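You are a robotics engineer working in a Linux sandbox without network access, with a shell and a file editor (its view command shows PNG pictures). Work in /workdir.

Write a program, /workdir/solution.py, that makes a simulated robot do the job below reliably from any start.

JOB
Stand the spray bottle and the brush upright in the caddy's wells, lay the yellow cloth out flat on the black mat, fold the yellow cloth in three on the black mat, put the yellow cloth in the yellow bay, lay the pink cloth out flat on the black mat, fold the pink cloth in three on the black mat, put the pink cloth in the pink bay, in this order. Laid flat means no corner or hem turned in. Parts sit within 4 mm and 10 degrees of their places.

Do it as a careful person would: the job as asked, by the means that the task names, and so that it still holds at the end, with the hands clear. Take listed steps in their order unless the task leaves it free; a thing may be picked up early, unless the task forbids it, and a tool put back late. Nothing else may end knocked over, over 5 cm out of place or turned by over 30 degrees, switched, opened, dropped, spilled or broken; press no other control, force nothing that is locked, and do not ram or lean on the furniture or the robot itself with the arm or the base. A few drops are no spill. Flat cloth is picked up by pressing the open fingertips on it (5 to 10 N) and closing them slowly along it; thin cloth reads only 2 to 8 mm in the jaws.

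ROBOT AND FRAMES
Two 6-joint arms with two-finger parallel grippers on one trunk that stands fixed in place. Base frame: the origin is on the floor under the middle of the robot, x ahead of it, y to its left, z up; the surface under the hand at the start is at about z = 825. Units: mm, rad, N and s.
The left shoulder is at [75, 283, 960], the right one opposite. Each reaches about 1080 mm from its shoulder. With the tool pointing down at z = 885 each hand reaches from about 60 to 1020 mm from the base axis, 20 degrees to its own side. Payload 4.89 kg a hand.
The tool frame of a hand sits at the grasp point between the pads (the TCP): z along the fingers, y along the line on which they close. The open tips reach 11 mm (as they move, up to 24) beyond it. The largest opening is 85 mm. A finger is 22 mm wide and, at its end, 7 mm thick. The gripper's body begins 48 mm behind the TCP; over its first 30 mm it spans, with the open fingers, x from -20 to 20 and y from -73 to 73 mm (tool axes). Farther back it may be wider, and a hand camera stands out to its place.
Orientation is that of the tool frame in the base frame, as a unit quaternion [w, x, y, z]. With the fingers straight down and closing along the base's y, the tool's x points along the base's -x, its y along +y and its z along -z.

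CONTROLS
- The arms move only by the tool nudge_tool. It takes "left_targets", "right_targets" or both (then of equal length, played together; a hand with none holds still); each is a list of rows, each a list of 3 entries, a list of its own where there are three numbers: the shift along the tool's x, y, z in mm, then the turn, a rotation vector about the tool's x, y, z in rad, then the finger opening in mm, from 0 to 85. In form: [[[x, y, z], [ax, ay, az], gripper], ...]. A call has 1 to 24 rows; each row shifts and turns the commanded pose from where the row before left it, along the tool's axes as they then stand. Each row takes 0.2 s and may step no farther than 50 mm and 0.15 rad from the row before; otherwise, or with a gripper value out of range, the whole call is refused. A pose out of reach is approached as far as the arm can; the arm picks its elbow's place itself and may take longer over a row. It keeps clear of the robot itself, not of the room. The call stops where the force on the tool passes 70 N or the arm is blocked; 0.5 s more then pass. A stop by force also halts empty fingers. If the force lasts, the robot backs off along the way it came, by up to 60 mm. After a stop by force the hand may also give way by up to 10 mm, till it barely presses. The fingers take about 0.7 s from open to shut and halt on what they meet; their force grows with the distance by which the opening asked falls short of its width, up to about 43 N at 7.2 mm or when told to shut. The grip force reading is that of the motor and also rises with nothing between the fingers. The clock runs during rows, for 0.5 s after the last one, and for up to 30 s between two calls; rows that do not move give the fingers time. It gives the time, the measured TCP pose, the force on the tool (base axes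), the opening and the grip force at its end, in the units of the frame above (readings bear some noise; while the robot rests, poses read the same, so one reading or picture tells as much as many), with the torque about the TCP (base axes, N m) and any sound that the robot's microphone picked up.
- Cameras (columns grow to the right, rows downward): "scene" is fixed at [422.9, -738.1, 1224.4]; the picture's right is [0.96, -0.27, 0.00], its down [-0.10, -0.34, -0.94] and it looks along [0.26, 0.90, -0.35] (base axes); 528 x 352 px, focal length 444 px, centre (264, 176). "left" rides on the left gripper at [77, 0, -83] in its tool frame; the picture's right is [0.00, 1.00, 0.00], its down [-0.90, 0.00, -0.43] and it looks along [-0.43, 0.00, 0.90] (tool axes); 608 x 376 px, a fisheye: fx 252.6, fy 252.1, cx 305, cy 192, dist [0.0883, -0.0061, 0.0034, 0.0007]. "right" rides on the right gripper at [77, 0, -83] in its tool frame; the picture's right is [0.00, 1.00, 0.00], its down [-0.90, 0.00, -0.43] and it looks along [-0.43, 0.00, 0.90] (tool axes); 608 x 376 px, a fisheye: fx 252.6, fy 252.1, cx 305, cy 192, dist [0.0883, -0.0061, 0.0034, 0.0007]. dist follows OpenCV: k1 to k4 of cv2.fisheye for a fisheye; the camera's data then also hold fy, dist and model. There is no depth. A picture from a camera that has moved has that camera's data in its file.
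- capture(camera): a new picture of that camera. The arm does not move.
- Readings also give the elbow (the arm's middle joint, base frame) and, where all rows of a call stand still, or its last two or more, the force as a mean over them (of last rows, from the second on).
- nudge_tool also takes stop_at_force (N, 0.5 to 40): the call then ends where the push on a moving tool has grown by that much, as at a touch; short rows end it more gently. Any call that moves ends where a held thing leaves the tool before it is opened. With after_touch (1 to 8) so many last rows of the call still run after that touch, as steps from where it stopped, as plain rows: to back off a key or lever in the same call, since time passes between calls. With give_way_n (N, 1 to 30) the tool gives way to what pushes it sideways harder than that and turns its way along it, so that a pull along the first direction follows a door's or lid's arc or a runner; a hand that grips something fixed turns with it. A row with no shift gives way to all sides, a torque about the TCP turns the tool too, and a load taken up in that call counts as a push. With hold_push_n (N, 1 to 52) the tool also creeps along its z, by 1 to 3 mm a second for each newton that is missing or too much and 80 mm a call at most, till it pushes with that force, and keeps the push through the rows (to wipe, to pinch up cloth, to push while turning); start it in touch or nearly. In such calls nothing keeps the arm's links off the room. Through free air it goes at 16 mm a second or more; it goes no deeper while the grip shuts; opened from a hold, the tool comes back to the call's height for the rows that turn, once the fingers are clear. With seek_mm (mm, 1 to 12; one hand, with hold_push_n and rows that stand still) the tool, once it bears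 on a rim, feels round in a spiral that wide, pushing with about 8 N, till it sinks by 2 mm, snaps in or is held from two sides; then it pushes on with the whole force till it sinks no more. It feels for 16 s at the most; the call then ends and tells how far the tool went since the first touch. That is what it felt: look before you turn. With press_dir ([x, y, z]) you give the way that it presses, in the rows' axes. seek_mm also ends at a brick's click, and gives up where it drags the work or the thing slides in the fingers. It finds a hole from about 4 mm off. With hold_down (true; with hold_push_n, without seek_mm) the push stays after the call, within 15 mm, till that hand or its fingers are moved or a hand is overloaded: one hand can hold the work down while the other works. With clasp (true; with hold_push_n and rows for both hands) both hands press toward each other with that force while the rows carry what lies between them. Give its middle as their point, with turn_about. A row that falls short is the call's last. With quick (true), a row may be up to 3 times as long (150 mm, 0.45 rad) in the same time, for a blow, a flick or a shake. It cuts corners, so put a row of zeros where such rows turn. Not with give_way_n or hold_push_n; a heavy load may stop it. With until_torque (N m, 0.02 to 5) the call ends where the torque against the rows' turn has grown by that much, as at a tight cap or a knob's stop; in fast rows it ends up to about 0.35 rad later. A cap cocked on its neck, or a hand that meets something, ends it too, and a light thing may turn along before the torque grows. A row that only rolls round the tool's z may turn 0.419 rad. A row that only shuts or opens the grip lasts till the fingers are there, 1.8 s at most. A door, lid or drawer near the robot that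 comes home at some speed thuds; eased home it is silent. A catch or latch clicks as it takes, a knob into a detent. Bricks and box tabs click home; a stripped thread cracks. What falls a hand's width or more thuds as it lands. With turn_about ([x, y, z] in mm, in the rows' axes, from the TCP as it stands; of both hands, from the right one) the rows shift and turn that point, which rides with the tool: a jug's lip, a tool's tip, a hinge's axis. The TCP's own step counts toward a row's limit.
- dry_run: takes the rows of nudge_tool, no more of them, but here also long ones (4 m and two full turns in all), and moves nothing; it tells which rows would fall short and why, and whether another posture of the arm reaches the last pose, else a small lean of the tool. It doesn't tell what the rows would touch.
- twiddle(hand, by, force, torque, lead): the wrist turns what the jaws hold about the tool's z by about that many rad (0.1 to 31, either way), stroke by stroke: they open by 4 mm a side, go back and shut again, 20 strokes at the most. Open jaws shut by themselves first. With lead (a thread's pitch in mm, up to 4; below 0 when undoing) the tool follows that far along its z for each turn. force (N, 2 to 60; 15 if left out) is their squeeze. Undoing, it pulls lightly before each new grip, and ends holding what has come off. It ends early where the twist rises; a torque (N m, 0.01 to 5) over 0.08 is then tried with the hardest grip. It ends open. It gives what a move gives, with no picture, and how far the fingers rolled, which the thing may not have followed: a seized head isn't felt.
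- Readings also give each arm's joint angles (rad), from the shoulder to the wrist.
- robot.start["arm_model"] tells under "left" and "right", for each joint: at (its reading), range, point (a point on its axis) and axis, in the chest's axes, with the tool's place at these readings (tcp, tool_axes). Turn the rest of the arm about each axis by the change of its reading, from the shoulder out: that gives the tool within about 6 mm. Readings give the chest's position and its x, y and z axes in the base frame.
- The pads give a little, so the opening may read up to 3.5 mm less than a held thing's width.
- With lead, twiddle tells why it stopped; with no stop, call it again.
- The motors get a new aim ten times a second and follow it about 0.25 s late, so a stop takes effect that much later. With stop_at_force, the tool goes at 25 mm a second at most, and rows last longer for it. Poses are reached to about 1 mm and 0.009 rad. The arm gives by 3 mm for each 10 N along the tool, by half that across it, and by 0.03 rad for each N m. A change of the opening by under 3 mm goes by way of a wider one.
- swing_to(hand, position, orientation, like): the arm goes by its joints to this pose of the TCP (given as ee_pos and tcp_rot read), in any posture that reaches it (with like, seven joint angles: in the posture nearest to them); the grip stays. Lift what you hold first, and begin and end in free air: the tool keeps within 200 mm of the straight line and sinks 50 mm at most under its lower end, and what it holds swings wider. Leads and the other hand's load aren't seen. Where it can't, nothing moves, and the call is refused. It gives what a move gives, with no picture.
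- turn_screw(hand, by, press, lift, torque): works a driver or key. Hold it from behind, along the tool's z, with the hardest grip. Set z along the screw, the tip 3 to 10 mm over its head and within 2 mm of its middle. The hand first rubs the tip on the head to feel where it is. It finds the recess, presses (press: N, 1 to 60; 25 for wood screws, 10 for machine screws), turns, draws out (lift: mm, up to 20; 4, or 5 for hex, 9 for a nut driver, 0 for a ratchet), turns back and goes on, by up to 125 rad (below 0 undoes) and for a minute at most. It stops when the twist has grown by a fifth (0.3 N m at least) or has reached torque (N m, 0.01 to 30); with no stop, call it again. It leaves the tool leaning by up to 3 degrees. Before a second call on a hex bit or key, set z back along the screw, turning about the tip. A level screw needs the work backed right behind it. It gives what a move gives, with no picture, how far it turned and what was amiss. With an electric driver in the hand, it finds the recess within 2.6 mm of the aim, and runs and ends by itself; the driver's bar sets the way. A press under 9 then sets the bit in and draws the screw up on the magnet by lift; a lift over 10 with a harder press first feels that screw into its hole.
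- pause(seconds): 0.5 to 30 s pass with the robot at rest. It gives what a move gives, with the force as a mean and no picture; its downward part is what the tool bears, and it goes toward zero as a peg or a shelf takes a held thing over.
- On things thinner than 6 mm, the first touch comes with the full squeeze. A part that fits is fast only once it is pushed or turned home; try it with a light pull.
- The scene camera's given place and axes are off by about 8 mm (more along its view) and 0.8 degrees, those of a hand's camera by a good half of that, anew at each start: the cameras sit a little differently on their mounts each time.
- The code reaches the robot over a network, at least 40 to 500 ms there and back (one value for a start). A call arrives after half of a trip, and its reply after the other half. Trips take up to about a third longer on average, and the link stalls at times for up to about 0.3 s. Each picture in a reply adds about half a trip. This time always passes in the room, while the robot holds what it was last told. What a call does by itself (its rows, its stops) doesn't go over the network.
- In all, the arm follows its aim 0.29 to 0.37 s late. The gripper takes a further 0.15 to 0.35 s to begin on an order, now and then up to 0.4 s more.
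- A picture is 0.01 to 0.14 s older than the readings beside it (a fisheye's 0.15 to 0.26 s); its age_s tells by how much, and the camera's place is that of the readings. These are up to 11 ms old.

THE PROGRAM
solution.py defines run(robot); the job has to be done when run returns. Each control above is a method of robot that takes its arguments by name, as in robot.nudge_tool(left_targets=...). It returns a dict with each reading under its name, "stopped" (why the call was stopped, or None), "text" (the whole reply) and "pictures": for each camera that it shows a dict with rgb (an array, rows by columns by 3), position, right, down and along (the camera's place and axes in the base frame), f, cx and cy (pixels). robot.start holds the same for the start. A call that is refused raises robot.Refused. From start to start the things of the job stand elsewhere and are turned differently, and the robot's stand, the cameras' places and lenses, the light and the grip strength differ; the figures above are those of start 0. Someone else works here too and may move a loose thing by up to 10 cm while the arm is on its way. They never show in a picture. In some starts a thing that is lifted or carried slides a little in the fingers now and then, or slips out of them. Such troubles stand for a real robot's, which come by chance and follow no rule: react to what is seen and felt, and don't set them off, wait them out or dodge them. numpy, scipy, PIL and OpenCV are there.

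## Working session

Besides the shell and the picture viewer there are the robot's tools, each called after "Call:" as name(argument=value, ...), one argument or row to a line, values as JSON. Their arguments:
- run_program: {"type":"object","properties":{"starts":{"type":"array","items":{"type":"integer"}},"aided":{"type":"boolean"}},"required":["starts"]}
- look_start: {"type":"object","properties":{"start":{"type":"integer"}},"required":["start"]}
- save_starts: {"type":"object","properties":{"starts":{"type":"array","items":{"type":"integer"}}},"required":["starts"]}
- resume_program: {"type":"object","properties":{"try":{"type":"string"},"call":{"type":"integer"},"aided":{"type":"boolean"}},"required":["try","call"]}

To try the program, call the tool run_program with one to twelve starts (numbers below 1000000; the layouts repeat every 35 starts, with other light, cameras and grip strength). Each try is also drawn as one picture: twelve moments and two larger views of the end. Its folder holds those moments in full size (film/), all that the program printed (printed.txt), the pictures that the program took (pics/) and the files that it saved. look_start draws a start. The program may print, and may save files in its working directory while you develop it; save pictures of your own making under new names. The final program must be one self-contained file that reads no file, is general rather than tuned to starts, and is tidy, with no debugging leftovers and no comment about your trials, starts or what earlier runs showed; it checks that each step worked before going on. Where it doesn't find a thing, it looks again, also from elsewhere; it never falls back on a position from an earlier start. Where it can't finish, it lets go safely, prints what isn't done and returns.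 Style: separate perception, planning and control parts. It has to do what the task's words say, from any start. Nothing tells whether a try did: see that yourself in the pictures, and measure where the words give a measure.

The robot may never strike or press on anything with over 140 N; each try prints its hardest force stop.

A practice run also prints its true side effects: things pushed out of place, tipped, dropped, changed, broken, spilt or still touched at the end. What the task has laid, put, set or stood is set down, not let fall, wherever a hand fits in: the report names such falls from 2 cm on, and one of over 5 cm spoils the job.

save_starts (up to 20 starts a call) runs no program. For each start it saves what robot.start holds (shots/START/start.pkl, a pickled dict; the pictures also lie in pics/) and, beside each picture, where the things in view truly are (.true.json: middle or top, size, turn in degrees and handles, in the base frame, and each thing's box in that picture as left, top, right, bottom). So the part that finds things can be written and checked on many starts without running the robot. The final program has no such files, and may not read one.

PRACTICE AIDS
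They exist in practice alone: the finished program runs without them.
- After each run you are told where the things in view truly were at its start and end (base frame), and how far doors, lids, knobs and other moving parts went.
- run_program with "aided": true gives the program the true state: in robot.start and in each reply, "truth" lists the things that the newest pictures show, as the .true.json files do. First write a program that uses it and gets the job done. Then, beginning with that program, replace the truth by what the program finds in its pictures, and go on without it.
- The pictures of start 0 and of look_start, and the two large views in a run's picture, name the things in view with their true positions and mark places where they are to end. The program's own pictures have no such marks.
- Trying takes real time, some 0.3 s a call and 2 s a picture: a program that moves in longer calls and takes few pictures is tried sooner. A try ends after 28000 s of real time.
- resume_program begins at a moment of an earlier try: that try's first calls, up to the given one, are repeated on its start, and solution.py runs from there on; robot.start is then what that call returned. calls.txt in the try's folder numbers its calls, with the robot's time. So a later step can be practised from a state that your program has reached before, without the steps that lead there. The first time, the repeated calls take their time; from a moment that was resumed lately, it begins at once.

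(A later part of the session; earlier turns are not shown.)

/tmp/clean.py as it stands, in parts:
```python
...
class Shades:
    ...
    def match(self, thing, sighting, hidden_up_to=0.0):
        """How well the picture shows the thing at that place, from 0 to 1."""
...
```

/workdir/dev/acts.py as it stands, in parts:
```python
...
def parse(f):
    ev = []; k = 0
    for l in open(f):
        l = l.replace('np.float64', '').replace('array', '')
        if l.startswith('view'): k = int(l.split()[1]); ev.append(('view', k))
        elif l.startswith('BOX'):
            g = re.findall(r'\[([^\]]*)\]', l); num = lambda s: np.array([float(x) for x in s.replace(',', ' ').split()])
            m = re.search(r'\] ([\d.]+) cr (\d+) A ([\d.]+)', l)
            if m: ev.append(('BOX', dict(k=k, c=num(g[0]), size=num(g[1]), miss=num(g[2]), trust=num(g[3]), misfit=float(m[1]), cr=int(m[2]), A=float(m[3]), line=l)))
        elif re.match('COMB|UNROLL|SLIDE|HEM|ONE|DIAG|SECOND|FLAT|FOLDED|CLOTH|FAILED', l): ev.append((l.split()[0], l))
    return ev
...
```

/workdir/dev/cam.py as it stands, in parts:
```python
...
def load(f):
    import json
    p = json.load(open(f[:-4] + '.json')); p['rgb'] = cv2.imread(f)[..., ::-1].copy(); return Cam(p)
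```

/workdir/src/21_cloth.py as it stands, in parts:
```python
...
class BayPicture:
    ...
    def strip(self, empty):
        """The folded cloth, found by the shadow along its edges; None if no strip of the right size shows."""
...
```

```bash
cd /workdir && for r in 020 021 022; do for d in runs/${r}_*; do echo "== $d"; grep -E "^(INBAY|NUDGE|DONE|PASS)" $d/log.txt | sed -E 's/array//g; s/np.float64//g; s/ top.*//; s/ t [0-9.]+ wall.*//' | tr '\n' '|' | cut -c1-700; echo; done; done
```

```text
== runs/020_start1155
PASS|PASS|

== runs/020_start1156
INBAY (([5.5, 0.8]), (-2.0)) 0 TRUE [5.4 0.6 8. ]|INBAY (([-6.5, -7.5]), (4.0)) 0 TRUE [-5.2 -8.9  7. ]|NUDGE|INBAY (([-0.8, -3.5]), (3.0)) 0 TRUE [-1.7 -5.   6. ]|NUDGE|INBAY (([-2. , -2.5]), (0.0)) 0 TRUE [-0.7 -4.4  6. ]|NUDGE|DONE yellow|PASS|INBAY (([-1.5,  0.5]), (-1.0)) 0 TRUE [-0.1 -3.1  6. ]|PASS|

== runs/020_start1157
INBAY (([0.2, 3. ]), (-4.0)) 0 TRUE [-1.4  5.   6. ]|INBAY (([-3. , -0.3]), (-4.0)) 0 TRUE [-5.3  1.3  4. ]|NUDGE|INBAY (([-0.9,  1.1]), (-5.0)) 0 TRUE [-2.6  2.3  4. ]|NUDGE|INBAY (([-2.1, -3.5]), (-1.0)) 0 TRUE [-0.9  1.7  4. ]|NUDGE|DONE yellow|PASS|INBAY (([ 0.5, -0. ]), (-3.0)) 0 TRUE [-0.6  2.1  4. ]|PASS|

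== runs/020_start1158
INBAY (([9.5, 2.5]), (0.0)) 0 TRUE [7.6 7.1 8. ]|INBAY (([2. , 0.4]), (-3.0)) 0 TRUE [ 1.  -3.5  6. ]|INBAY (([-6.8,  3.9]), (-3.0)) 0 TRUE [-4.5  1.6  5. ]|NUDGE|INBAY (([-1.5,  2. ]), (-1.0)) 0 TRUE [-0.8 -0.1  4. ]|DONE yellow|PASS|INBAY (([-1.5,  2.5]), (-1.0)) 0 TRUE [-1.1 -0.   4. ]|PASS|

== runs/020_start1159
INBAY (([7.5, 0.2]), (-2.0)) 0 TRUE [5.4 1.6 5. ]|PASS|PASS|

== runs/020_start1160
PASS|PASS|

== runs/020_start1161
PASS|INBAY (([ 9.5, -0.2]), (-4.0)) 0 TRUE [ 8.7 -2.5  7. ]|INBAY (([-3.1, -0.7]), (-5.0)) 0 TRUE [-1.8 -2.5  5. ]|NUDGE|INBAY (([-2. ,  0.2]), (-6.0)) 0 TRUE [-0.5 -2.1  5. ]|NUDGE|INBAY (([ 2.5, -0.6]), (-3.0)) 0 TRUE [ 2.4 -2.   5. ]|DONE yellow|PASS|

== runs/020_start1162
INBAY (([ 0.7, -7. ]), (2.0)) 0 TRUE [-2.1 -8.4  6. ]|INBAY (([ -4.5, -12. ]), (0.0)) 0 TRUE [ -7.5 -10.    4. ]|NUDGE|INBAY (([-3.5, -6. ]), (0.0)) 0 TRUE [-3.9 -6.1  4. ]|NUDGE|INBAY (([-6.1, -4.4]), (-1.0)) 0 TRUE [-2.6 -5.3  4. ]|NUDGE|DONE yellow|PASS|INBAY (([-1.6, -3.5]), (-1.0)) 0 TRUE [-1.  -4.1  4. ]|PASS|

== runs/020_start1163
INBAY (([1.5, 0.5]), (0.0)) 0 TRUE [-1.5  0.1  6. ]|INBAY (([-0.1, -2. ]), (-2.0)) 0 TRUE [-0.4 -0.4  6. ]|INBAY (([-8.1,  6.9]), (-3.0)) 0 TRUE [-4.7  4.7  4. ]|NUDGE|INBAY (([-1. ,  0.5]), (0.0)) 0 TRUE [-2.5  0.4  4. ]|DONE yellow|PASS|INBAY (([-0.5,  1. ]), (0.0)) 0 TRUE [-2.7  0.4  4. ]|PASS|

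== runs/020_start1164
INBAY (([12.6, -0.9]), (5.0)) 0 TRUE [7.3 0.5 6. ]|INBAY (([-2.9,  6.1]), (-1.0)) 0 TRUE [-1.7  3.9  5. ]|NUDGE|INBAY (([0. , 0.5]), (-2.0)) 0 TRUE [0.4 0.8 5. ]|DONE yellow|PASS|INBAY (([0., 1.]), (-2.0)) 0 TRUE [0.5 0.8 5. ]|PASS|

== runs/020_start1165
INBAY (([12.2,  5.1]), (3.0)) 0 TRUE [11.4  4.5  7. ]|INBAY None 68 TRUE [12.5 68.2 16. ]|PASS|PASS|

== runs/020_start1166
PASS|PASS|

== runs/021_start1167
INBAY (([-7.5,  1.4]), (1.0)) 0 TRUE [2.4 0.4 7. ]|NUDGE|INBAY (([6. , 1.1]), (1.0)) 0 TRUE [ 4.6 -1.4  5. ]|NUDGE|INBAY (([ 0. , -0.5]), (1.0)) 0 TRUE [ 1.9 -2.2  5. ]|DONE yellow|INBAY (([-4.6,  1.8]), (3.0)) 0 TRUE [-4.4 -1.8  9. ]|NUDGE|INBAY (([ 0.1, -2. ]), (2.0)) 0 TRUE [-1.6 -3.2  8. ]|DONE pink|PASS|INBAY (([ 0. , -0.5]), (1.0)) 0 TRUE [ 2.4 -1.8  5. ]|INBAY (([ 0.5, -1. ]), (2.0)) 0 TRUE [-1.4 -3.2  8. ]|

== runs/021_start1168
INBAY (([-1.,  1.]), (-1.0)) 0 TRUE [-2.5  2.5  6. ]|DONE yellow|INBAY (([3.5, 0.7]), (3.0)) 0 TRUE [-2.7 -0.4  7. ]|NUDGE|INBAY (([-2.5, -0.5]), (0.0)) 0 TRUE [-4.3 -1.3  6. ]|DONE pink|PASS|INBAY (([-1.,  1.]), (-1.0)) 0 TRUE [-2.4  2.5  6. ]|INBAY (([-3.5,  0. ]), (0.0)) 0 TRUE [-4.7 -1.5  6. ]|

== runs/021_start1169
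INBAY (([ 0.5, -2.5]), (0.0)) 0 TRUE [ 0.9 -2.2  9. ]|DONE yellow|INBAY (([-2.1,  3.5]), (1.0)) 0 TRUE [-1.4  0.1 10. ]|NUDGE|INBAY (([ 0.1, -2.5]), (2.0)) 0 TRUE [ 0.2 -1.4  8. ]|DONE pink|PASS|INBAY (([ 0.5, -2. ]), (0.0)) 0 TRUE [ 1.1 -1.9  9. ]|INBAY (([-0.5, -0.5]), (2.0)) 0 TRUE [-0.1 -1.3  8. ]|

== runs/021_start1170
INBAY (([ 1.5, -7. ]), (0.0)) 0 TRUE [ 1.9 -1.3  8. ]|NUDGE|INBAY (([-0.5, -0.5]), (-1.0)) 0 TRUE [1.2 0.4 6. ]|DONE yellow|PASS|

== runs/021_start1171
INBAY (([-1. , -0.5]), (1.0)) 0 TRUE [-1.7 -2.   8. ]|DONE yellow|INBAY (([6.4, 1.7]), (2.0)) 0 TRUE [2.3 0.3 5. ]|NUDGE|INBAY (([-0.5, -0. ]), (2.0)) 0 TRUE [-0.9 -0.4  4. ]|DONE pink|PASS|INBAY (([-1., -1.]), (1.0)) 0 TRUE [-2.3 -2.4  8. ]|INBAY (([-0.5, -0. ]), (2.0)) 0 TRUE [-0.4 -0.9  4. ]|

== runs/021_start1172
INBAY (([ 9.5, -4.5]), (0.0)) 0 TRUE [-6.2 -4.1  9. ]|NUDGE|INBAY (([-6. , -0.8]), (-2.0)) 0 TRUE [-10.2  -1.7   8. ]|NUDGE|INBAY (([-10.9,  -1.9]), (2.0)) 0 TRUE [-8.4 -1.5  7. ]|NUDGE|DONE yellow|INBAY None 0 TRUE [ 14.1 -13.2   8. ]|PASS|

== runs/021_start1173
INBAY (([ 5.6, -2.3]), (2.0)) 0 TRUE [-1.8 -0.3  5. ]|NUDGE|INBAY (([-0.5,  1. ]), (0.0)) 0 TRUE [-3.6  0.2  5. ]|DONE yellow|INBAY (([11.9, -7.1]), (-5.0)) 0 TRUE [10.2 -7.5  9. ]|NUDGE|INBAY None 0 TRUE [ 5.4 -4.3  8. ]|PASS|

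== runs/021_start1174
INBAY (([ 0.4, -4. ]), (-1.0)) 0 TRUE [ 2.8 -3.   7. ]|NUDGE|INBAY (([-0.9,  2. ]), (-2.0)) 0 TRUE [1.7 0.5 6. ]|DONE yellow|INBAY (([ 0., -1.]), (0.0)) 0 TRUE [ 0.4 -0.9  8. ]|DONE pink|PASS|INBAY (([-0.4,  2. ]), (-2.0)) 0 TRUE [ 2.3 -0.   6. ]|INBAY (([ 0., -1.]), (0.0)) 0 TRUE [ 0.2 -1.2  8. ]|

== runs/021_start1175
INBAY (([-3. , -2.6]), (1.0)) 0 TRUE [-3.1  1.9  8. ]|NUDGE|INBAY (([-2., -3.]), (0.0)) 0 TRUE [-1.8  0.5  7. ]|NUDGE|INBAY (([-0.5,  0.5]), (0.0)) 0 TRUE [-1.2  1.3  6. ]|DONE yellow|INBAY (([5.1, 1.2]), (-3.0)) 0 TRUE [5.9 0.7 7. ]|NUDGE|INBAY (([ 2.5, -0.4]), (3.0)) 0 TRUE [ 2.9 -0.3  6. ]|DONE pink|PASS|INBAY (([-0.5,  0.5]), (0.0)) 0 TRUE [-0.9  0.9  6. ]|INBAY (([ 2.5, -0.4]), (3.0)) 0 TRUE [ 2.7 -0.4  6. ]|

== runs/021_start1176
INBAY (([-1.5, -4. ]), (0.0)) 0 TRUE [-0.3 -2.9  6. ]|NUDGE|INBAY (([-0.5,  0. ]), (-2.0)) 0 TRUE [-0.  -1.8  5. ]|DONE yellow|INBAY (([-2. , -1.5]), (0.0)) 0 TRUE [-0.2 -3.1  6. ]|DONE pink|PASS|INBAY (([-0.5,  0. ]), (-2.0)) 0 TRUE [ 0.2 -2.   5. ]|INBAY (([-2., -2.]), (0.0)) 0 TRUE [-0.3 -3.3  6. ]|

== runs/021_start1177
INBAY (([-2., -5.]), (0.0)) 0 TRUE [-3.6 -2.9  5. ]|NUDGE|INBAY (([ 0.5, -0.5]), (-1.0)) 0 TRUE [-3.  -0.9  5. ]|DONE yellow|INBAY (([ 9.5, -3. ]), (0.0)) 0 TRUE [ 3.3 -3.2  6. ]|NUDGE|INBAY (([-1., -2.]), (1.0)) 0 TRUE [-1.3 -3.1  5. ]|DONE pink|PASS|INBAY (([ 0.5, -0.5]), (-1.0)) 0 TRUE [-3.1 -1.1  5. ]|INBAY (([-1., -2.]), (1.0)) 0 TRUE [-0.7 -3.4  5. ]|

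== runs/021_start1178
INBAY (([ 5.2, -4.2]), (3.0)) 0 TRUE [ 5.  -2.7  6. ]|NUDGE|INBAY (([-0.5,  2. ]), (1.0)) 0 TRUE [ 0.7 -0.5  5. ]|DONE yellow|INBAY (([2.9, 2.1]), (2.0)) 0 TRUE [2.7 0.2 6. ]|NUDGE|INBAY (([ 3.1, -1.4]), (2.0)) 0 TRUE [0.9 0.4 5. ]|NUDGE|INBAY (([0.5, 0. ]), (1.0)) 0 TRUE [-1.5  0.3  5. ]|DONE pink|PASS|INBAY (([-1.,  2.]), (1.0)) 0 TRUE [ 0.9 -0.5  5. ]|INBAY (([0.5, 0. ]), (1.0)) 0 TRUE [-1.4  0.2  5. ]|

== runs/022_start1179
INBAY (([0., 0.]), (1.0)) True TRUE [-0.8  0.9  7. ]|DONE yellow|INBAY (([4. , 1.9]), (-1.0)) True TRUE [1.7 1.3 8. ]|NUDGE|INBAY (([-1.5,  0.1]), (-2.0)) True TRUE [-0.4 -1.7  7. ]|DONE pink|PASS|INBAY (([ 0. , -0.5]), (1.0)) True TRUE [-1.2  1.   7. ]|INBAY (([-1.5,  0.1]), (-2.0)) True TRUE [-0.5 -1.5  7. ]|

== runs/022_start1180
INBAY (([ 6.1, -2.8]), (2.0)) True TRUE [ 0.6 -0.6  6. ]|NUDGE|INBAY (([ 0.5, -0. ]), (-2.0)) True TRUE [-1.2  0.1  6. ]|DONE yellow|INBAY (([ 3.3, -4.6]), (-2.0)) True TRUE [ 3.3 -2.1  6. ]|NUDGE|INBAY (([ 1. , -0.6]), (-3.0)) True TRUE [2.6 0.1 5. ]|DONE pink|PASS|INBAY (([-1.5,  0.1]), (-2.0)) True TRUE [-1.2  0.6  6. ]|INBAY (([ 1. , -0.6]), (-3.0)) True TRUE [2.5 0.1 5. ]|

== runs/022_start1181
INBAY (([2.9, 2.6]), (2.0)) True TRUE [4.8 2.1 6. ]|NUDGE|INBAY (([3. , 0.1]), (2.0)) True TRUE [4.1 1.5 5. ]|NUDGE|INBAY (([2.5, 1.1]), (2.0)) True TRUE [3.4 0.5 6. ]|DONE yellow|INBAY (([-1. ,  0.5]), (-1.0)) True TRUE [-5.   1.9  4. ]|DONE pink|PASS|INBAY (([2. , 0.6]), (2.0)) True TRUE [3.3 0.  6. ]|INBAY (([-1. ,  0.5]), (-1.0)) True TRUE [-5.4  2.   4. ]|

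== runs/022_start1182
INBAY (([5.5, 0.2]), (-3.0)) True TRUE [ 2.2 -1.4  7. ]|NUDGE|INBAY (([1., 0.]), (0.0)) True TRUE [ 0.3 -0.5  7. ]|DONE yellow|INBAY (([ 4.2, -7.7]), (-2.0)) True TRUE [ 1.6 -6.2  8. ]|NUDGE|INBAY (([ 0.5, -0.5]), (-4.0)) True TRUE [-0.3 -1.2  7. ]|DONE pink|PASS|INBAY (([1., 0.]), (0.0)) True TRUE [-0.2 -0.6  7. ]|INBAY (([ 0.5, -0.5]), (-4.0)) True TRUE [-0.1 -1.   7. ]|

== runs/022_start1183
INBAY (([1., 1.]), (0.0)) True TRUE [-1.2 -1.   6. ]|DONE yellow|PASS|

== runs/022_start1184
INBAY (([ 1.5, -3.5]), (0.0)) True TRUE [-2.9 -1.4  8. ]|NUDGE|INBAY (([ 1.7, -1.9]), (5.0)) True TRUE [-3.1 -1.6  7. ]|NUDGE|INBAY (([1.5, 0.4]), (-2.0)) True TRUE [-3.4 -0.6  7. ]|DONE yellow|INBAY (([ 1.1, -5.5]), (1.0)) True TRUE [ 0.4 -3.4  8. ]|NUDGE|INBAY (([ 1. , -0.5]), (-1.0)) True TRUE [ 0.2 -0.9  6. ]|DONE pink|PASS|INBAY (([0.5, 0.5]), (-2.0)) True TRUE [-3.6 -0.6  7. ]|INBAY (([ 1. , -0.5]), (-1.0)) True TRUE [ 0.5 -1.3  6. ]|

== runs/022_start1185
INBAY (([-7.2, -4. ]), (4.0)) True TRUE [-5.6 -2.1  7. ]|NUDGE|INBAY (([-2.6, -4.7]), (5.0)) True TRUE [-3.  -0.9  6. ]|NUDGE|INBAY (([-1.5, -1. ]), (1.0)) True TRUE [-1.8  0.7  6. ]|DONE yellow|INBAY (([-3.5, -2. ]), (0.0)) True TRUE [-4.6  1.1  6. ]|NUDGE|INBAY (([ 2.5, -0.1]), (-2.0)) True TRUE [-3.7  1.7  5. ]|DONE pink|PASS|INBAY (([-2.9, -2.6]), (2.0)) True TRUE [-2.9 -0.1  6. ]|INBAY (([2.5, 0.4]), (-2.0)) True TRUE [-3.9  1.6  5. ]|

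== runs/022_start1186
INBAY (([-3.5, -6. ]), (0.0)) True TRUE [-6.6 -4.1  7. ]|NUDGE|INBAY (([-6.6, -1.5]), (-4.0)) True TRUE [-5.2 -1.3  5. ]|NUDGE|INBAY (([-6.1, -1.6]), (-4.0)) True TRUE [-3.7 -1.1  5. ]|NUDGE|INBAY None False TRUE [ 52.2 -39.6 134. ]|PASS|

== runs/022_start1187
INBAY (([ 0.5, -4. ]), (0.0)) True TRUE [-1.6 -1.7  9. ]|NUDGE|INBAY (([0.5, 1. ]), (-1.0)) True TRUE [-1.6 -0.1  7. ]|DONE yellow|INBAY (([-0.5, -4. ]), (0.0)) True TRUE [-0.4 -1.  10. ]|NUDGE|INBAY (([3. , 1.4]), (-1.0)) True TRUE [0.8 1.6 8. ]|NUDGE|INBAY (([-0., -1.]), (-1.0)) True TRUE [-0.4  0.3  8. ]|DONE pink|PASS|INBAY (([0.5, 1. ]), (-1.0)) True TRUE [-1.5 -0.2  7. ]|INBAY (([-0.5, -1. ]), (-1.0)) True TRUE [-0.5 -0.2  8. ]|

== runs/022_start1188
INBAY (([ 0.6, -5. ]), (1.0)) True TRUE [-5.  -5.8  4. ]|NUDGE|INBAY (([-8. , -0.6]), (1.0)) True TRUE [-4.5 -3.8  4. ]|NUDGE|INBAY None False TRUE [ 63.   -0.5 175. ]|PASS|

== runs/022_start1189
INBAY (([12. , -1.3]), (1.0)) False TRUE [-28.7  -1.1  11. ]|NUDGE|INBAY (([ 9. , -0.5]), (0.0)) False TRUE [-30.6  -0.1  11. ]|NUDGE|INBAY (([ 8.5, -1. ]), (0.0)) False TRUE [-30.7  -0.2  11. ]|NUDGE|INBAY (([ 8. , -0.6]), (-1.0)) False TRUE [-31.9  -0.2  11. ]|PASS|

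== runs/022_start1190
INBAY (([-0.5, -0. ]), (2.0)) True TRUE [-0.3  0.6  4. ]|DONE yellow|INBAY (([-7.1,  0.5]), (4.0)) True TRUE [-6.  -2.5 10. ]|NUDGE|INBAY (([ 0.6, -1.5]), (2.0)) True TRUE [-3.6 -3.4  8. ]|DONE pink|PASS|INBAY (([-0.5, -0. ]), (2.0)) True TRUE [-0.2  0.5  4. ]|INBAY (([ 0.5, -1. ]), (2.0)) True TRUE [-3.3 -3.3  8. ]|
```

```bash
cd /workdir && ls runs/022_start1186; grep -n "hold_push_n': 3" runs/022_start1186/follow.txt | tail -8; grep -n "SHORT" runs/022_start1186/log.txt runs/022_start1188/log.txt | cut -c1-420 | head
```

```text
bay01.jpg
bay01.pkl
bay02.jpg
bay02.pkl
bay03.jpg
bay03.pkl
bay04.jpg
bay04.pkl
bay05.jpg
bay05.pkl
bay06.jpg
bay06.pkl
bay07.jpg
bay07.pkl
calls.txt
film
film.png
follow.txt
log.txt
pics
printed.txt
solution.py
top_01.jpg
top_02.jpg
top_03.jpg
top_04.jpg
top_05.jpg
top_06.jpg
top_07.jpg
top_08.jpg
top_09.jpg
top_10.jpg
top_11.jpg
top_12.jpg
top_13.jpg
top_14.jpg
top_15.jpg
top_16.jpg
top_17.jpg
top_18.jpg
top_19.jpg
top_20.jpg
top_21.jpg
top_22.jpg
top_23.jpg
top_24.jpg
190:322.1 right err [ 0.5 -0.1 -3.1] askew 0.006 laststep 3 F [0.3 0.2 3.2] {'hold_push_n': 3.0} False
215:352.3 left err [ 0.   0.1 -2.8] askew 0.007 laststep 0 F [0.4 1.5 3.6] {'hold_push_n': 3.0} False
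216:352.3 right err [ 0.1 -0.4 -0.8] askew 0.005 laststep 0 F [-0.6  0.7  3.5] {'hold_push_n': 3.0} False
239:378.9 left err [ 0.7 -1.  -3.6] askew 0.006 laststep 0 F [0.2 0.3 1.9] {'hold_push_n': 3.0} False
240:378.9 right err [-0.2  0.  -1. ] askew 0.007 laststep 0 F [ 1.1 -1.3  1.7] {'hold_push_n': 3.0} False
271:422.1 right err [-0.3 -0.4 -2.6] askew 0.005 laststep 2 F [-2.  -1.   2.7] {'hold_push_n': 3.0, 'press_dir': [0.0, 0.0, 1.0]} False
277:432.0 right err [-0.8  0.3 -2.7] askew 0.003 laststep 3 F [-2.5  1.3  4.8] {'hold_push_n': 3.0, 'press_dir': [0.0, 0.0, 0.9999999999999999]} False
283:440.6 right err [-7.   5.5 -1.4] askew 0.072 laststep 2 F [0.4 0.6 1.1] {'hold_push_n': 3.0, 'press_dir': [0.0, 0.0, 1.0]} True
runs/022_start1186/log.txt:23:  !! SHORT stopped in row 4 (left hand): it sank and bears again, or is held from two sides; the commanded pose is now the measured one ('left', array([ 667., -178.,  902.]), -40, array([ 665.5 , -178.15,  878.12]), -39) 0]]
runs/022_start1186/log.txt:93:  !! SHORT stopped in row 3 (right hand): the held thing left the tool; the commanded pose is now the measured one ('left', array([698.,  95., 830.]), 45, array([698.46,  95.88, 830.6 ]), 45) ('right', array([554., -47., 830.]), 45, array([554.52, -47.03, 830.  ]), 45) 0]]
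runs/022_start1186/log.txt:135:  !! SHORT stopped in row 6 (right hand): the force on the tool passed its limit at 70 N (the readings are from after the stop); the commanded pose is now the measured one ('right', array([787., -59., 827.]), -45, array([780.4 , -53.12, 825.4 ]), -49) 0]]
runs/022_start1188/log.txt:108:  !! SHORT stopped in row 7 (right hand): the force on the tool passed its limit at 70 N (the readings are from after the stop); the commanded pose is now the measured one ('right', array([753., -94., 827.]), -45, array([744.8 , -84.76, 823.1 ]), -45) 0]]
runs/022_start1188/log.txt:125:  !! SHORT stopped in row 13 (left hand): the held thing left the tool; the commanded pose is now the measured one ('left', array([ 506.,   -7., 1187.]), -45, array([ 503.41,   -8.28, 1189.5 ]), -45) 001, 1.0]]
runs/022_start1188/log.txt:134:  !! SHORT stopped in row 2 (left hand): the held thing left the tool; the commanded pose is now the measured one ('left', array([652., -29., 841.]), -50, array([650.63, -29.84, 832.2 ]), -50) 01, 0.0001, 1.0]]
```

```bash
cd /workdir && ls start0/pics shots 2>/dev/null | head -30; f=$(ls shots/*/pics/*scene*.true.json | head -1); echo $f; python3 -c "
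import json,sys
d=json.load(open('$f'))
for t in (d if isinstance(d,list) else d.get('things',d)): print(json.dumps(t)[:600])"
```

```text
shots:
0
1
10
11
12
13
14
15
16
17
18
19
2
20
21
22
23
24
25
26
27
28
29
3
30
31
32
33
34
shots/0/pics/000_scene.true.json
{"name": "screen spray bottle", "centre": [613.0, 279.0, 882.0], "size": [34.0, 34.0, 114.0], "yaw": 19.0, "tilt": 0, "foot_top_z": [825.0, 939.0], "box": [222, 136, 237, 184]}
{"name": "dusting brush", "centre": [749.0, 352.0, 867.0], "size": [19.0, 19.0, 85.0], "yaw": -40.0, "tilt": 0, "foot_top_z": [825.0, 910.0], "box": [271, 136, 278, 161]}
{"name": "yellow cloth", "centre": [748.0, 250.0, 841.0], "corners": [[829.0, 225.0, 836.0], [697.0, 320.0, 829.0], [656.0, 303.0, 826.0], [767.0, 170.0, 833.0]], "top_z": 874.0, "box": [245, 159, 321, 190]}
{"name": "black mat", "top": [541.0, 42.0, 827.0], "size": [306.0, 306.0], "yaw": -135.0}
{"name": "yellow bay", "top": [749.0, -93.0, 829.0], "size": [114.0, 280.0], "yaw": -45.0}
{"name": "pink cloth", "centre": [945.0, 143.0, 843.0], "corners": [[1048.0, 145.0, 841.0], [929.0, 243.0, 826.0], [869.0, 169.0, 842.0], [921.0, 54.0, 837.0]], "top_z": 876.0, "box": [345, 167, 418, 203]}
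{"name": "pink bay", "top": [834.0, -177.0, 829.0], "size": [114.0, 280.0], "yaw": -45.0}
{"name": "folded blue t-shirt", "centre": [572.0, 528.0, 771.0], "size": [215.0, 244.0, 21.0], "yaw": -44.0, "tilt": 0, "foot_top_z": [761.0, 781.0], "box": [153, 157, 239, 188]}
{"name": "folded blue t-shirt", "centre": [567.0, 528.0, 750.0], "size": [215.0, 244.0, 21.0], "yaw": -46.0, "tilt": 0, "foot_top_z": [738.0, 762.0], "box": [151, 178, 194, 194]}
{"name": "cleaning caddy", "centre": [774.0, -152.0, 841.0], "size": [244.0, 338.0, 32.0], "yaw": -45.0, "tilt": 0, "foot_top_z": [825.0, 857.0], "box": [261, 199, 469, 352]}
```

View /workdir/start0/pics/000_scene.png

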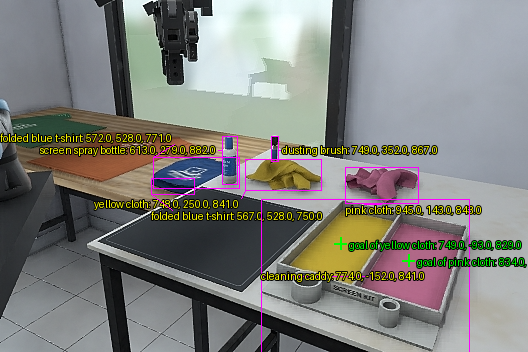

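```bash
cd /workdir && cat dev/lg.sh; W=170 dev/lg.sh 022 1185 | grep -nE "CADDY|SHORT|FAILED|CLOTH|DONE|GAP|^ONE|HEM|wellfit" | cut -c1-220 | head -60
```

```text
#!/bin/bash
# lg.sh run start... : compact cloth log
r=$1; shift
for s in "$@"; do echo -n "== $s: "; sed -n '/CLOTH/,$p' runs/${r}_start$s/log.txt | grep -v 'caddyfit\|CADDY\| shut\| trailed\| laid\|stripfit\| flipped\| over \| bedded' | sed -E 's/wall [0-9]*//; s/^view ([0-9]+).*/#\1/; s/ t [0-9.]+ ([lr] )/ \1/; s/array|np.float64//g; s/\.([] ,])/\1/g; s/[(),]//g; s/ +/ /g; s/\[ /[/g; s/^SLIDE.*/SL/; s/^ pinched/p/; s/^BOX (\[[^]]*\]) (\[[^]]*\]) [-0-9.]+ (\[[^]]*\]) (\[[^]]*\]) ([0-9.]+) cr ([0-9]+) A 0?/B\3\4 m\5 c\6 /; s/ [lr] w/ /g; s/^ taut ([0-9]+).*/T\1/; s/^(HEM|ONE|DIAG|SECOND) \[\[?[-0-9 ]*\]/\1/' | cut -c1-${W:-70} | tr '\n' ';'; echo; done
1:== 1185: CLOTH yellow;#5;ONE 0.59 0.0;p 2.8 ;#6;#7;#8;DIAG 0.79 d 224 [-1 -0] QQ 0.0;p 2.4 ;T250;#9;SECOND 0.95 d 200 [0 1] PP 0.0;p 2.5 ;T204;#10;B[0 4 3 2][98 89 56 87] m16.7 c154 .932 TRUE [-5.6 4.2 3 ] top 25 -128-
```

```bash
cd /workdir && grep -nE "CADDY|SHORT|FAILED|CLOTH|DONE|GAP" runs/022_start1187/log.txt | cut -c1-260 | head -40; grep -n -B12 -A6 FAILED runs/022_start1187/log.txt | cut -c1-200
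```

```text
6:CADDY [ 774.8 -152.3  829. ] -45.01
24:CADDY [ 775.2 -152.5  829. ] -45.12
28:CADDY [ 774.8 -152.4  829. ] -45.07
42:  !! SHORT stopped in row 4 (left hand): it sank and bears again, or is held from two sides; the commanded pose is now the measured one ('left', array([ 716., -302.,  890.]), 100, array([ 715.25, -300.5 ,  866.04]), 100) 0]]
46:CADDY [ 774.8 -153.2  829. ] -44.88
50:CADDY [ 775.2 -152.7  829. ] -44.88
51:CLOTH yellow
71:  !! GAP -7 t 257.6
72:FAILED the hands are in each other's way
73:CLOTH yellow
135:CADDY [ 775.3 -153.   829. ] -44.8
144:CADDY [ 775.2 -153.   829. ] -44.82
149:CADDY [ 775.1 -153.1  829. ] -44.85
152:DONE yellow t 630.8 wall 1969
154:CADDY [ 775.8 -153.3  829. ] -44.7
155:CLOTH pink
240:CADDY [ 776.  -153.1  829. ] -44.72
249:CADDY [ 775.8 -153.1  829. ] -44.79
254:CADDY [ 776.1 -153.1  829. ] -44.73
259:CADDY [ 775.9 -152.9  829. ] -44.8
262:DONE pink t 1087.9 wall 3024
265:CADDY [ 775.5 -152.9  829. ] -44.88
269:CADDY [ 775.4 -152.9  829. ] -44.87
273:CADDY [ 775.1 -153.   829. ] -44.91
277:CADDY [ 776.3 -152.7  829. ] -44.79
60- trailed t 197.9 l w2.6 wall 471
61-view 8 area 16029 hid 33 [(-59, 81, 80), (49, 92, 71)]
62-SECOND [-45. 107.] 0.79 d 144 [1. 0.] PP 14.0
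63- shut t 211.6 r w3.0 wall 538
64- pinched t 212.8 r w3.0 wall 546
65- taut 141 t 218.3 l w2.6 r w3.0 wall 578
66- laid t 222.8 l w2.6 r w3.0 wall 608
67-view 9 area 23173 hid 0 [(1, 120, 98), (125, -52, 59), (138, 57, 31), (95, 105, 29)]
68-HEM [(array([13., 93.]), np.float64(0.98)), (array([ 96., -47.]), np.float64(0.56))] [1. 0.] PP
69- shut t 256.2 l w2.6 r w4.8 wall 766
70- pinched t 257.6 l w2.6 r w4.4 wall 772
71-  !! GAP -7 t 257.6
72:FAILED the hands are in each other's way
73-CLOTH yellow
74-view 10 area 20147 hid 0 [(-4, 111, 39), (108, -47, 42), (130, 55, 50)]
75-ONE [101.  54.] 0.48 0.0
76- shut t 284.4 l w3.8 wall 848
77- pinched t 285.6 l w3.7 wall 853
78- trailed t 294.6 l w3.1 wall 905
```

```bash
cd /workdir && grep -E "CADDY|SHORT|FAILED|CLOTH|DONE|GAP|^ONE|HEM|SECOND|DIAG|NUDGE|STRIP|OPEN|taut|laid" runs/022_start1185/log.txt | sed -E 's/array|np.float64//g; s/wall.*//' | cut -c1-200; cat src/32_grips.py
```

```text
CADDY [ 772.5 -153.5  829. ] -45.01
CADDY [ 772.8 -153.7  829. ] -45.11
CADDY [ 773.1 -153.   829. ] -45.1
  !! SHORT stopped in row 4 (left hand): it sank and bears again, or is held from two sides; the commanded pose is now the measured one ('left', ([ 715., -304.,  889.]), 100, ([ 715.  , -302.5 ,  865.
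CADDY [ 772.8 -153.8  829. ] -45.07
CADDY [ 773.  -153.8  829. ] -45.09
CLOTH yellow
ONE [-73. 272.] 0.59 0.0
DIAG [-11.  21.] 0.79 d 224 [-1. -0.] QQ 0.0
 taut 250 t 192.3 l w2.8 r w2.4 
 laid t 195.5 l w2.8 r w2.4 
SECOND [40. 27.] 0.95 d 200 [0. 1.] PP 0.0
 taut 204 t 215.6 l w2.8 r w2.5 
 laid t 219.7 l w2.8 r w2.5 
CADDY [ 772.7 -153.6  829. ] -45.02
STRIP
CADDY [ 772.2 -153.7  829. ] -45.04
NUDGE
CADDY [ 772.3 -153.7  829. ] -45.16
NUDGE
CADDY [ 772.4 -153.9  829. ] -45.16
DONE yellow t 339.7 
CADDY [ 773.1 -153.3  829. ] -45.07
CLOTH pink
ONE [173. 340.] 0.67 2.0
DIAG [-26.  18.] 0.76 d 227 [-1. -0.] QQ 0.0
 taut 240 t 382.6 l w2.5 r w6.8 
 laid t 386.7 l w2.5 r w6.7 
SECOND [-11.  50.] 0.69 d 143 [0. 1.] PP 14.0
 taut 152 t 406.6 l w2.5 r w2.0 
 laid t 410.7 l w2.5 r w2.0 
HEM [(([73., 92.]), (0.86)), (([  73., -119.]), (0.93))] [1. 0.] PP
 taut 208 t 447.1 l w2.7 r w2.4 
 laid t 451.3 l w2.7 r w2.4 
HEM [(([35., 88.]), (0.81)), (([  88., -132.]), (0.95))] [1. 0.] PP
 taut 209 t 524.9 l w2.8 r w2.1 
 laid t 528.9 l w2.8 r w2.1 
ONE [-71.  -6.] 0.92 0.0
SECOND [77. 75.] 0.89 d 191 [1. 0.] PP 0.0
 taut 209 t 578.6 l w2.9 r w2.9 
 laid t 582.6 l w2.9 r w2.9 
ONE [-89.  47.] 0.68 0.0
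DIAG [-56.  23.] 0.65 d 228 [-1. -0.] QQ 0.0
 taut 251 t 646.8 l w2.3 r w3.3 
 laid t 650.0 l w2.3 r w3.3 
SECOND [31. 31.] 0.8 d 192 [0. 1.] PP 0.0
 taut 192 t 669.5 l w2.3 r w2.3 
 laid t 673.5 l w2.3 r w2.3 
CADDY [ 756.8 -150.7  829. ] -40.29
STRIP
CADDY [ 756.9 -151.   829. ] -40.36
NUDGE
CADDY [ 756.8 -150.9  829. ] -40.33
DONE pink t 794.9 
CADDY [ 756.4 -150.7  829. ] -40.28
CADDY [ 757.  -150.8  829. ] -40.32
CADDY [ 756.9 -151.7  829. ] -40.37
CADDY [ 757.1 -151.   829. ] -40.36


# ----------------------------------------------------------------------------
# Planning: where and how to pinch cloth (places and directions in the mat's frame)
# ----------------------------------------------------------------------------

CORNER_OPENING, CORNER_LIP, CORNER_MARGIN, FLAP_LIP = 34.0, 7.0, 17.0, 18.0
SURE = 0.58                     # trust from which a tip counts as a cut corner
NEXT_CORNER = 215.0             # from the jaws, a hem's other end is nearer than this, the opposite corner farther
LEAST_GAP, LEAST_ROOM = 8.0, 6.0

# A pinch: its middle, the way from the outer finger to the inner one, the hand's yaw and lean,
# the opening that it starts with, the trust that it takes a corner, and that corner's bisector.
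Pinch = namedtuple("Pinch", "at inward yaw lean opening trust bisector")

# A lane to lay cloth in: the way it is drawn, the left hand's side, the hands' way (pairs of distance along
# the lane and height), where the held corners end (middle between them, and half their distance), and its merit.
Lane = namedtuple("Lane", "drag left way middle half merit")
OVER_EDGE = ((TABLE_EDGE - 40, 265.0), (TABLE_EDGE - 40, 130.0), (TABLE_EDGE + 15, 70.0))
FROM_ABOVE = np.array([(0.0, 270.0), (30.0, 225.0), (100.0, 175.0), (175.0, 115.0)])
HALF = CLOTH_SIDE / 2
AWAY_LANES = (Lane(V, -U, OVER_EDGE, HALF * V, HALF, 30.0), Lane(U, V, OVER_EDGE, HALF * U, HALF, 30.0))
BACK_LANES = (Lane(-V, -U, FROM_ABOVE - (205, 0), -HALF * V, HALF, 10.0),
              Lane(-U, V, FROM_ABOVE - (145, 0), -HALF * U, HALF, 0.0))
DIAGONAL_LANE = Lane(-U, V, 0.85 * FROM_ABOVE - (135, 0), np.array([-100.0, 30.0]), np.sqrt(2) * HALF, 0.0)

# How to lay cloth held at two corners: the lane and, for each hand, its pinch, its turn on the way and where it ends.
Lay = namedtuple("Lay", "lane pinches turns ends merit")


def pair_merit(a, b, distance):
    """How likely two tips with these trusts are to be the ends of one hem."""
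    return a * b * np.interp(distance, [150, 190, 262, 290], [0, 1, 1, 0])


def from_tip(pinch):
    """The way from a corner's tip to the shut jaws, with the cloth laid flat."""
    aside = np.sqrt(2) * pinch.bisector - pinch.inward
    return (CORNER_LIP + CORNER_OPENING) * pinch.inward + CORNER_MARGIN * aside


class Planner:
    """Chooses poses on the mat that the arms reach and that keep clear of things and of each other."""

    def __init__(self, mat, obstacles):
        self.mat, self.obstacles = mat, obstacles

    def pose(self, pinch, h=0.0):
        """The pose with a pinch's open fingertips h over the mat."""
        rise = 11 * np.sin(norm(pinch.lean)) - tip_rise(pinch.opening)
        return Pose(self.mat.world(pinch.at, h + rise), pinch.yaw, pinch.opening, pinch.lean)

    def pinches(self, hand, rim, inset, opening, may_lean=False):
        """The pinches that close square to the rim at a point, the least rolled first."""
        at = rim.at + inset * rim.inward
        above = self.mat.world(at, 60.0)
        across = self.mat.along(perp(rim.inward))[:2]
        lean = lean_to_reach(hand, above, across * np.sign(across @ outward(hand, above)))
        if norm(lean) > (deg(32) if may_lean else 0):
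            return []
        yaws = self.mat.yaw + heading(rim.inward) + np.pi * (np.arange(-3, 3) + 0.5)
        options = [Pinch(at, rim.inward, yaw, lean, opening, rim.trust, rim.inward)
                   for yaw in sorted(yaws, key=lambda yaw: abs(yaw - arm_heading(hand, above)))
                   if in_roll_range(hand, above, yaw)]
        return [p for p in options if self.obstacles.room(hand, self.pose(p)) > LEAST_ROOM]

    def corner_pinches(self, hand, corner, may_lean=False):
        """The pinches that close along either hem of a corner, as cloth pleats best that way."""
        options = []
        for side, bend in zip((-1, 1), corner.bends):
            along, aside = turned(corner.inward, side * deg(45)), turned(corner.inward, -side * deg(45))
            rim = Corner(corner.at + CORNER_MARGIN * aside, along, corner.trust - 0.02 * min(bend, 4))
            options += [pinch._replace(bisector=corner.inward) for pinch in
                        self.pinches(hand, rim, CORNER_LIP + CORNER_OPENING / 2, CORNER_OPENING, may_lean)]
        return options

    def single(self, outline, rng):
        """The left hand's pinch that most likely takes a corner; None if it reaches no rim."""
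        options = []
        for corner in outline.corners:
            options += self.corner_pinches(LEFT, corner, True) if corner.trust > 0.25 else []
        rims = [outline.rim_point(i) for i in range(0, len(outline.points), 30) if not outline.hidden[i]]
        for rim in outline.corners + rims:
            options += self.pinches(LEFT, rim._replace(trust=0.0), 30.0, 40.0, True)

        def merit(pinch):
            facing = direction(pinch.yaw - self.mat.yaw) @ turned(pinch.bisector, deg(45))
            return (pinch.trust + norm(pinch.at - outline.centre) / 600 - norm(pinch.lean) / 3 + 0.04 * facing
                    - self.trail_turn(pinch)[1] + rng.uniform(0, 0.03))
        return max(options, key=merit, default=None)

    def trail_turn(self, pinch, offset=0.0):
        """The left hand's turn that lets the cloth trail behind its corner, and its cost."""
        best = heading(-V) - heading(pinch.bisector) + offset
        turns = [(wrap(best) + k * np.pi, 0.3 * (k % 2)) for k in range(-2, 3)]
        return min(((turn, cost + 0.02 * abs(turn)) for turn, cost in turns
                    if all(in_roll_range(LEFT, self.mat.world((0, v)), pinch.yaw + turn) for v in (-110, 250))),
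                   key=lambda option: option[1])

    def hem(self, outline, best_side, rng):
        """The best lay that starts with pinching two sure corners of one hem; None if there is none.

        best_side is the way toward the hem that should rather be taken, or zero.
        """
        sure, options = [corner for corner in outline.corners if corner.trust > SURE], []
        for a, b in permutations(sure, 2):
            merit = pair_merit(a.trust, b.trust, norm(a.at - b.at))
            lay = merit > 0.25 and self.lay(self.corner_pinches(LEFT, a), self.corner_pinches(RIGHT, b))
            if lay:
                liked = unit(a.at + b.at - 2 * outline.centre) @ best_side
                options.append((merit + lay.merit / 120 + 0.45 * liked + rng.uniform(0, 0.15), lay))
        return max(options, key=lambda option: option[0], default=(0, None))[1]

    def top_flap(self, box):
        """The lay that opens a strip: both hands pinch its top flap alone, well within the near edge."""
        options = {}
        for hand in HANDS:
            rim = Corner(box.hem_point(0, -1, SIDE[hand] * (box.size[1] / 2 - CORNER_MARGIN - 4)), box.axes[0], 1.0)
            options[hand] = [pinch._replace(bisector=box.inward((-1, SIDE[hand])))
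                             for pinch in self.pinches(hand, rim, FLAP_LIP + CORNER_OPENING / 2, CORNER_OPENING)]
        return self.lay(options[LEFT], options[RIGHT])

    def second(self, outline, held, may_be_opposite, least_trust):
        """The lay for the right hand taking the corner opposite the left hand's, or else the next one."""
        for opposite in (True, False)[not may_be_opposite:]:
            near, far = (NEXT_CORNER, 340.0) if opposite else (135.0, NEXT_CORNER + 30 * (not may_be_opposite))
            for corner in sorted(outline.corners, key=lambda corner: -corner.trust):
                if corner.trust >= least_trust - 0.15 * opposite and near <= norm(corner.at - held.at) < far:
                    toward = self.mat.along(unit(corner.at - held.at))[:2]
                    leaning = [held._replace(lean=angle * toward) for angle in deg([0, 14, 28])]
                    lay = self.lay(leaning, self.corner_pinches(RIGHT, corner), opposite)
                    if lay:
                        return lay
        return None

    def lay(self, lefts, rights, diagonal=False):
        """Chooses among each hand's pinches and among the lanes that keep the cloth's upper face up."""
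        options = []
        for left, right in product(lefts, rights):
            hem = left.at - right.at
            if abs(wrap(self.mat.yaw + heading(hem) - np.pi / 2)) < deg(100):
                lanes = AWAY_LANES if cross2(hem, left.bisector + right.bisector) > 0 else BACK_LANES
                options += [self._lay_in(lane, {LEFT: left, RIGHT: right}) for lane in ([DIAGONAL_LANE] if diagonal else lanes)]
        return max(filter(None, options), key=lambda lay: lay.merit, default=None)

    def _lay_in(self, lane, pinches):
        """The lay with these pinches in a lane; None if the wrists or the room between the hands don't allow it."""
        left, right = pinches[LEFT], pinches[RIGHT]
        swing = wrap(heading(lane.left) - heading(left.at - right.at))
        inward = {h: -SIDE[h] * lane.left - lane.drag * (lane is not DIAGONAL_LANE) for h in HANDS}
        turns = {h: wrap(heading(inward[h]) - heading(pinches[h].bisector), swing) for h in HANDS}
        ends = {h: lane.middle + SIDE[h] * lane.half * lane.left + turned(from_tip(pinches[h]), turns[h]) for h in HANDS}
        places = {h: [self.mat.world(ends[h] - t * lane.drag) for t in (290, 0)] for h in HANDS}
        if not all(in_roll_range(h, p, pinches[h].yaw + turns[h]) for h in HANDS for p in places[h]):
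            return None
        gaps = [gap_between(self.pose(left), self.pose(right, h)) for h in (0.0, 40.0)]
        slack = {h: self.mat.world(SIDE[h] * (norm(left.at - right.at) - 7) / 2 * lane.left) for h in HANDS}
        hoisted = []
        for t in (0.0, 0.5, 1.0):
            yaws = {h: pinches[h].yaw + swing * (1 - t) + turns[h] * t for h in HANDS}
            gaps.append(gap_between(*(Pose(places[h][1], yaws[h], 0.0, UPRIGHT) for h in HANDS)))
            hoisted.append(gap_between(*(Pose(slack[h], yaws[h], 0.0, turned(pinches[h].lean, swing)) for h in HANDS)))
        rolled = sum(abs(pinches[h].yaw - arm_heading(h, places[h][1])) for h in HANDS)
        across_hem = sum(abs(turned(pinches[h].inward, turns[h]) @ lane.drag) for h in HANDS)
        merit = lane.merit + min(*gaps, 20.0) + 15 * across_hem - rolled - 4 * abs(swing) - 30 * norm(left.lean)
        return Lay(lane, pinches, turns, ends, merit) if min(gaps) > LEAST_GAP and min(hoisted) > -2 else None

    def pair(self, corners, inset, opening):
        """A pinch for each hand at its own place on the rim, with the most room between the hands."""
        options = [{LEFT: left, RIGHT: right} for left in self.pinches(LEFT, corners[LEFT], inset, opening)
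                   for right in self.pinches(RIGHT, corners[RIGHT], inset, opening)]
        return max(options, key=lambda o: min(gap_between(self.pose(o[LEFT]), self.pose(o[RIGHT])), 60.0), default=None)

    def view(self, hand, centre, looks, yaw):
        """A pose from which a hand's camera sees the table round a place, looking along one of these ways."""
        height, ahead = (231.0, 24.0) if hand == RIGHT else (180.0, -10.0)
        poses = [Pose(self.mat.world(centre + ahead * look, height), self.mat.yaw + heading(look) + k * 2 * np.pi,
                      OPEN, UPRIGHT) for look in looks for k in (-1, 0, 1)]
        pose = min((p for p in poses if in_roll_range(hand, p.p, p.yaw)), key=lambda p: abs(p.yaw - yaw))
        while not reaches(hand, pose.p):
            pose = pose._replace(p=pose.p - np.r_[10 * outward(hand, pose.p), 0.0])
        return pose

    def free_yaw(self, hand, places, yaw):
        """The yaw nearest to the given one at which shut fingers stand freely on these places."""
        def merit(turn):
            poses = [Pose(self.mat.world(at), yaw + turn, 0.0, UPRIGHT) for at in places]
            allowed = all(in_roll_range(hand, pose.p, pose.yaw) for pose in poses)
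            return allowed, min(15.0, *(self.obstacles.room(hand, pose) for pose in poses)), -abs(turn)
        return yaw + max(deg(np.arange(-180, 181, 20.0)), key=merit)


def square_for(box):
    """The flat cloth's place nearest to a box that lies well within the mat: middle and axes."""
    angle = np.clip(box.angle, -deg(5), deg(5))
    play = MAT_SIDE / 2 - 14 - HALF * (np.cos(angle) + abs(np.sin(angle)))
    return np.clip(box.centre, -play, play), np.array([direction(angle), perp(direction(angle))])


def corner_moves(box):
    """For each corner of a box, the place to press and the shift that brings it to its place on the mat."""
    centre, axes = square_for(box)
    moves = {}
    for signs in BOX_CORNERS:
        tip, goal = box.tip(signs), centre + np.array(signs) * HALF @ axes
        sharp = tip.trust > 0.3
        moves[signs] = (tip.at + (16 if sharp else 38) * box.inward(signs), goal - (tip.at if sharp else box.corner(signs)))
    return moves


def by_hand(moves, pair):
    right, left = sorted(pair, key=lambda signs: 1.1 * signs[1] - signs[0])
    return {LEFT: moves[left], RIGHT: moves[right]}


def smoothing_moves(box):
    """Which two corners to draw where: by hand, the place to press and its shift."""
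    moves = corner_moves(box)
    pull = {signs: -shift @ box.inward(signs) for signs, (_, shift) in moves.items()}
    if norm(square_for(box)[0] - box.centre) > 16:
        return by_hand(moves, sorted(BOX_CORNERS, key=pull.get)[2:])
    diagonals = BOX_CORNERS[::2], BOX_CORNERS[1::2]
    return by_hand(moves, max(diagonals, key=lambda pair: sum(norm(moves[s][1]) + pull[s] for s in pair)))


def stretching_moves(box):
    """The moves that draw a wave out where the cloth is narrowest from hem to hem; None if it has none."""
    chords = [[box.hem_point(k, side, across) for side in (-1, 1)] for k in (0, 1) for across in range(-80, 81, 40)]
    low, high = min(chords, key=lambda ends: norm(ends[1] - ends[0]))
    short, out = CLOTH_SIDE - norm(high - low), unit(high - low)
    if short < 4:
        return None
    ends = {tuple(side * out): (end - 14 * side * out, side * (short / 2 + 1) * out) for side, end in ((-1, low), (1, high))}
    return by_hand(ends, list(ends))


def unrolling_moves(box, signs, on_top):
    """The moves that roll a turned corner out: one on top is stroked outward, one beneath drawn inward."""
    moves, opposite = corner_moves(box), (-signs[0], -signs[1])
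    depth, inward = box.missing(signs), box.inward(signs)
    start, length = (0.7 * depth + 6, -2 * depth - 12) if on_top else (8.0, 1.6 * depth + 12)
    moves[signs] = (box.corner(signs) + (depth + start) * inward, length * inward)
    moves[opposite] = (moves[opposite][0], np.zeros(2))
    return by_hand(moves, (signs, opposite))
```

```bash
cd /workdir && python3 - <<'E'
import re,numpy as np
for s in (1185,1189):
    print(s)
    for l in open(f'runs/022_start{s}/follow.txt'):
        m=re.match(r'([\d.]+) (\w+) err \[(.*?)\] askew ([\d.]+) laststep (\S+) F \[(.*?)\] (.*)',l)
        F=np.array(m[6].split(),float); e=np.array(m[3].split(),float)
        if float(m[1])>150 and (np.hypot(*F[:2])>5 or (abs(F[2])>5 and 'hold' not in m[7]) or float(m[4])>0.025): print('  ',l.strip()[:150])
E
W=200 dev/lg.sh 022 1185 | tr ';' '\n' | sed -n '/CLOTH pink/,$p' | sed -E 's/TRUE.*//' | tr '\n' ';'; ls runs/022_start1185/pics | wc -l; grep -n "Side\|side eff\|moved" runs/022_start1185/printed.txt | head
```

```text
1185
   276.1 left err [1.9 0.7 3.5] askew 0.004 laststep 11 F [-0.4  0.8  8.8] {} False
   276.1 right err [-2.1  0.9  0.7] askew 0.002 laststep 12 F [0.2 0.6 5.5] {} False
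   716.9 right err [1.6 0.4 3.9] askew 0.008 laststep 8 F [ 1.  -1.3  7.7] {} False
   746.0 left err [ 1.4 -1.6  6.1] askew 0.009 laststep 16 F [-0.4 -3.5 12. ] {} False
   777.5 right err [ 0.6 -1.   3.7] askew 0.006 laststep 6 F [-0.4  0.4  7.8] {'stop_at_force': 10.0} False
1189
   152.2 right err [ 2.1 -1.7 -1.5] askew 0.010 laststep 5 F [ 3.2 -4.8  3. ] {'hold_push_n': 3.0, 'press_dir': [0.0, 0.0, 0.9999999999999999]} False
   158.1 right err [ 0.8 -1.2 -1.9] askew 0.007 laststep 6 F [ 4.1 -3.   3.5] {'hold_push_n': 3.0, 'press_dir': [0.0, 0.0, 0.9999999999999999]} False
   439.5 left err [ -0.1   1.4 -23.4] askew 0.030 laststep 0 F [1.3 1.1 0.7] {'seek_mm': 4.0, 'hold_push_n': 5.0, 'press_dir': [-0.49999999999999994, 8.0
CLOTH pink;#14;#15;ONE 0.67 2.0;p 2.5 ;#16;DIAG 0.76 d 227 [-1 -0] QQ 0.0;p 7.1 ;T240;#17;SECOND 0.69 d 143 [0 1] PP 14.0;p 2.7 ;T152;#18;HEM 0.86 [73 -119] 0.93] [1 0] PP;p 2.7 2.4 ;T208;#19;B[5 8 2 1][71 85 29 90] m9.2 c220 .965 ;SL;#20;B[5 3 3 1][70 96 30 94] m3.5 c0 .994 ;SL;#21;B[4 2 4 1][70 95 48 94] m3.1 c0 .999 ;FLAT None t 482.3 ;p 1.9 2.5 ;#22;FOLDED [60.1 -20.1] [149 247] -12.5 7.0 False ;#23;HEM 0.81 [88 -132] 0.95] [1 0] PP;p 2.8 2.1 ;T209;#24;ONE 0.92 0.0;p 2.9 ;#25;SECOND 0.89 d 191 [1 0] PP 0.0;p 2.9 ;T209;#26;#27;ONE 0.68 0.0;p 2.3 ;#28;#29;DIAG 0.65 d 228 [-1 -0] QQ 0.0;p 3.3 ;T251;#30;SECOND 0.8 d 192 [0 1] PP 0.0;p 2.3 ;T192;#31;B[3 6 6 6][84 86 54 87] m6.3 c0 .993 ;SL;#32;B[4 4 6 3][71 85 59 91] m3.9 c0 1.004 ;SL;#33;B[2 5 3 3][80 90 66 94] m3.0 c0 1.009 ;FLAT None t 703.5 ;p 2.3 2.6 ;#34;FOLDED [32.9 9.2] [163 249] 1.6 5.2 False ;p 2.6 2.5 ;#35;FOLDED [-5.6 8.7] [88 253] 3.0 3.7 True ;STRIP;p 3.3 3.5 ; hoisted 3.3 3.5 ;HANG [-6 -6] ; strip Stripcentre=[-3.5 -2 ] angle=0.0 [12 65 79 47];INBAY [-3.5 -2 ] 0.0 True ;NUDGE; strip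 Stripcentre=[2.5 -0.09] angle=-0.03490658503988659 [17 68 69 69];INBAY [2.5 -0.1] -2.0 True ;DONE pink t 794.9 ;PASS t 794.9 ; inwell spray bottle [0.5 0 ] 0.72; inwell brush [-0.5 0 ] 0.73; inwell spray bottle [0 0] 0.73; inwell brush [-1.5 0 ] 0.72; strip Stripcentre=[-2.91 -2.6 ] angle=0.03490658503988659 [23 50 33 49];INBAY [-2.9 -2.6] 2.0 True ; strip Stripcentre=[2.52 0.41] angle=-0.03490658503988659 [19 70 71 70];INBAY [2.5 0.4] -2.0 True ;END t 811.6 ;;146
```

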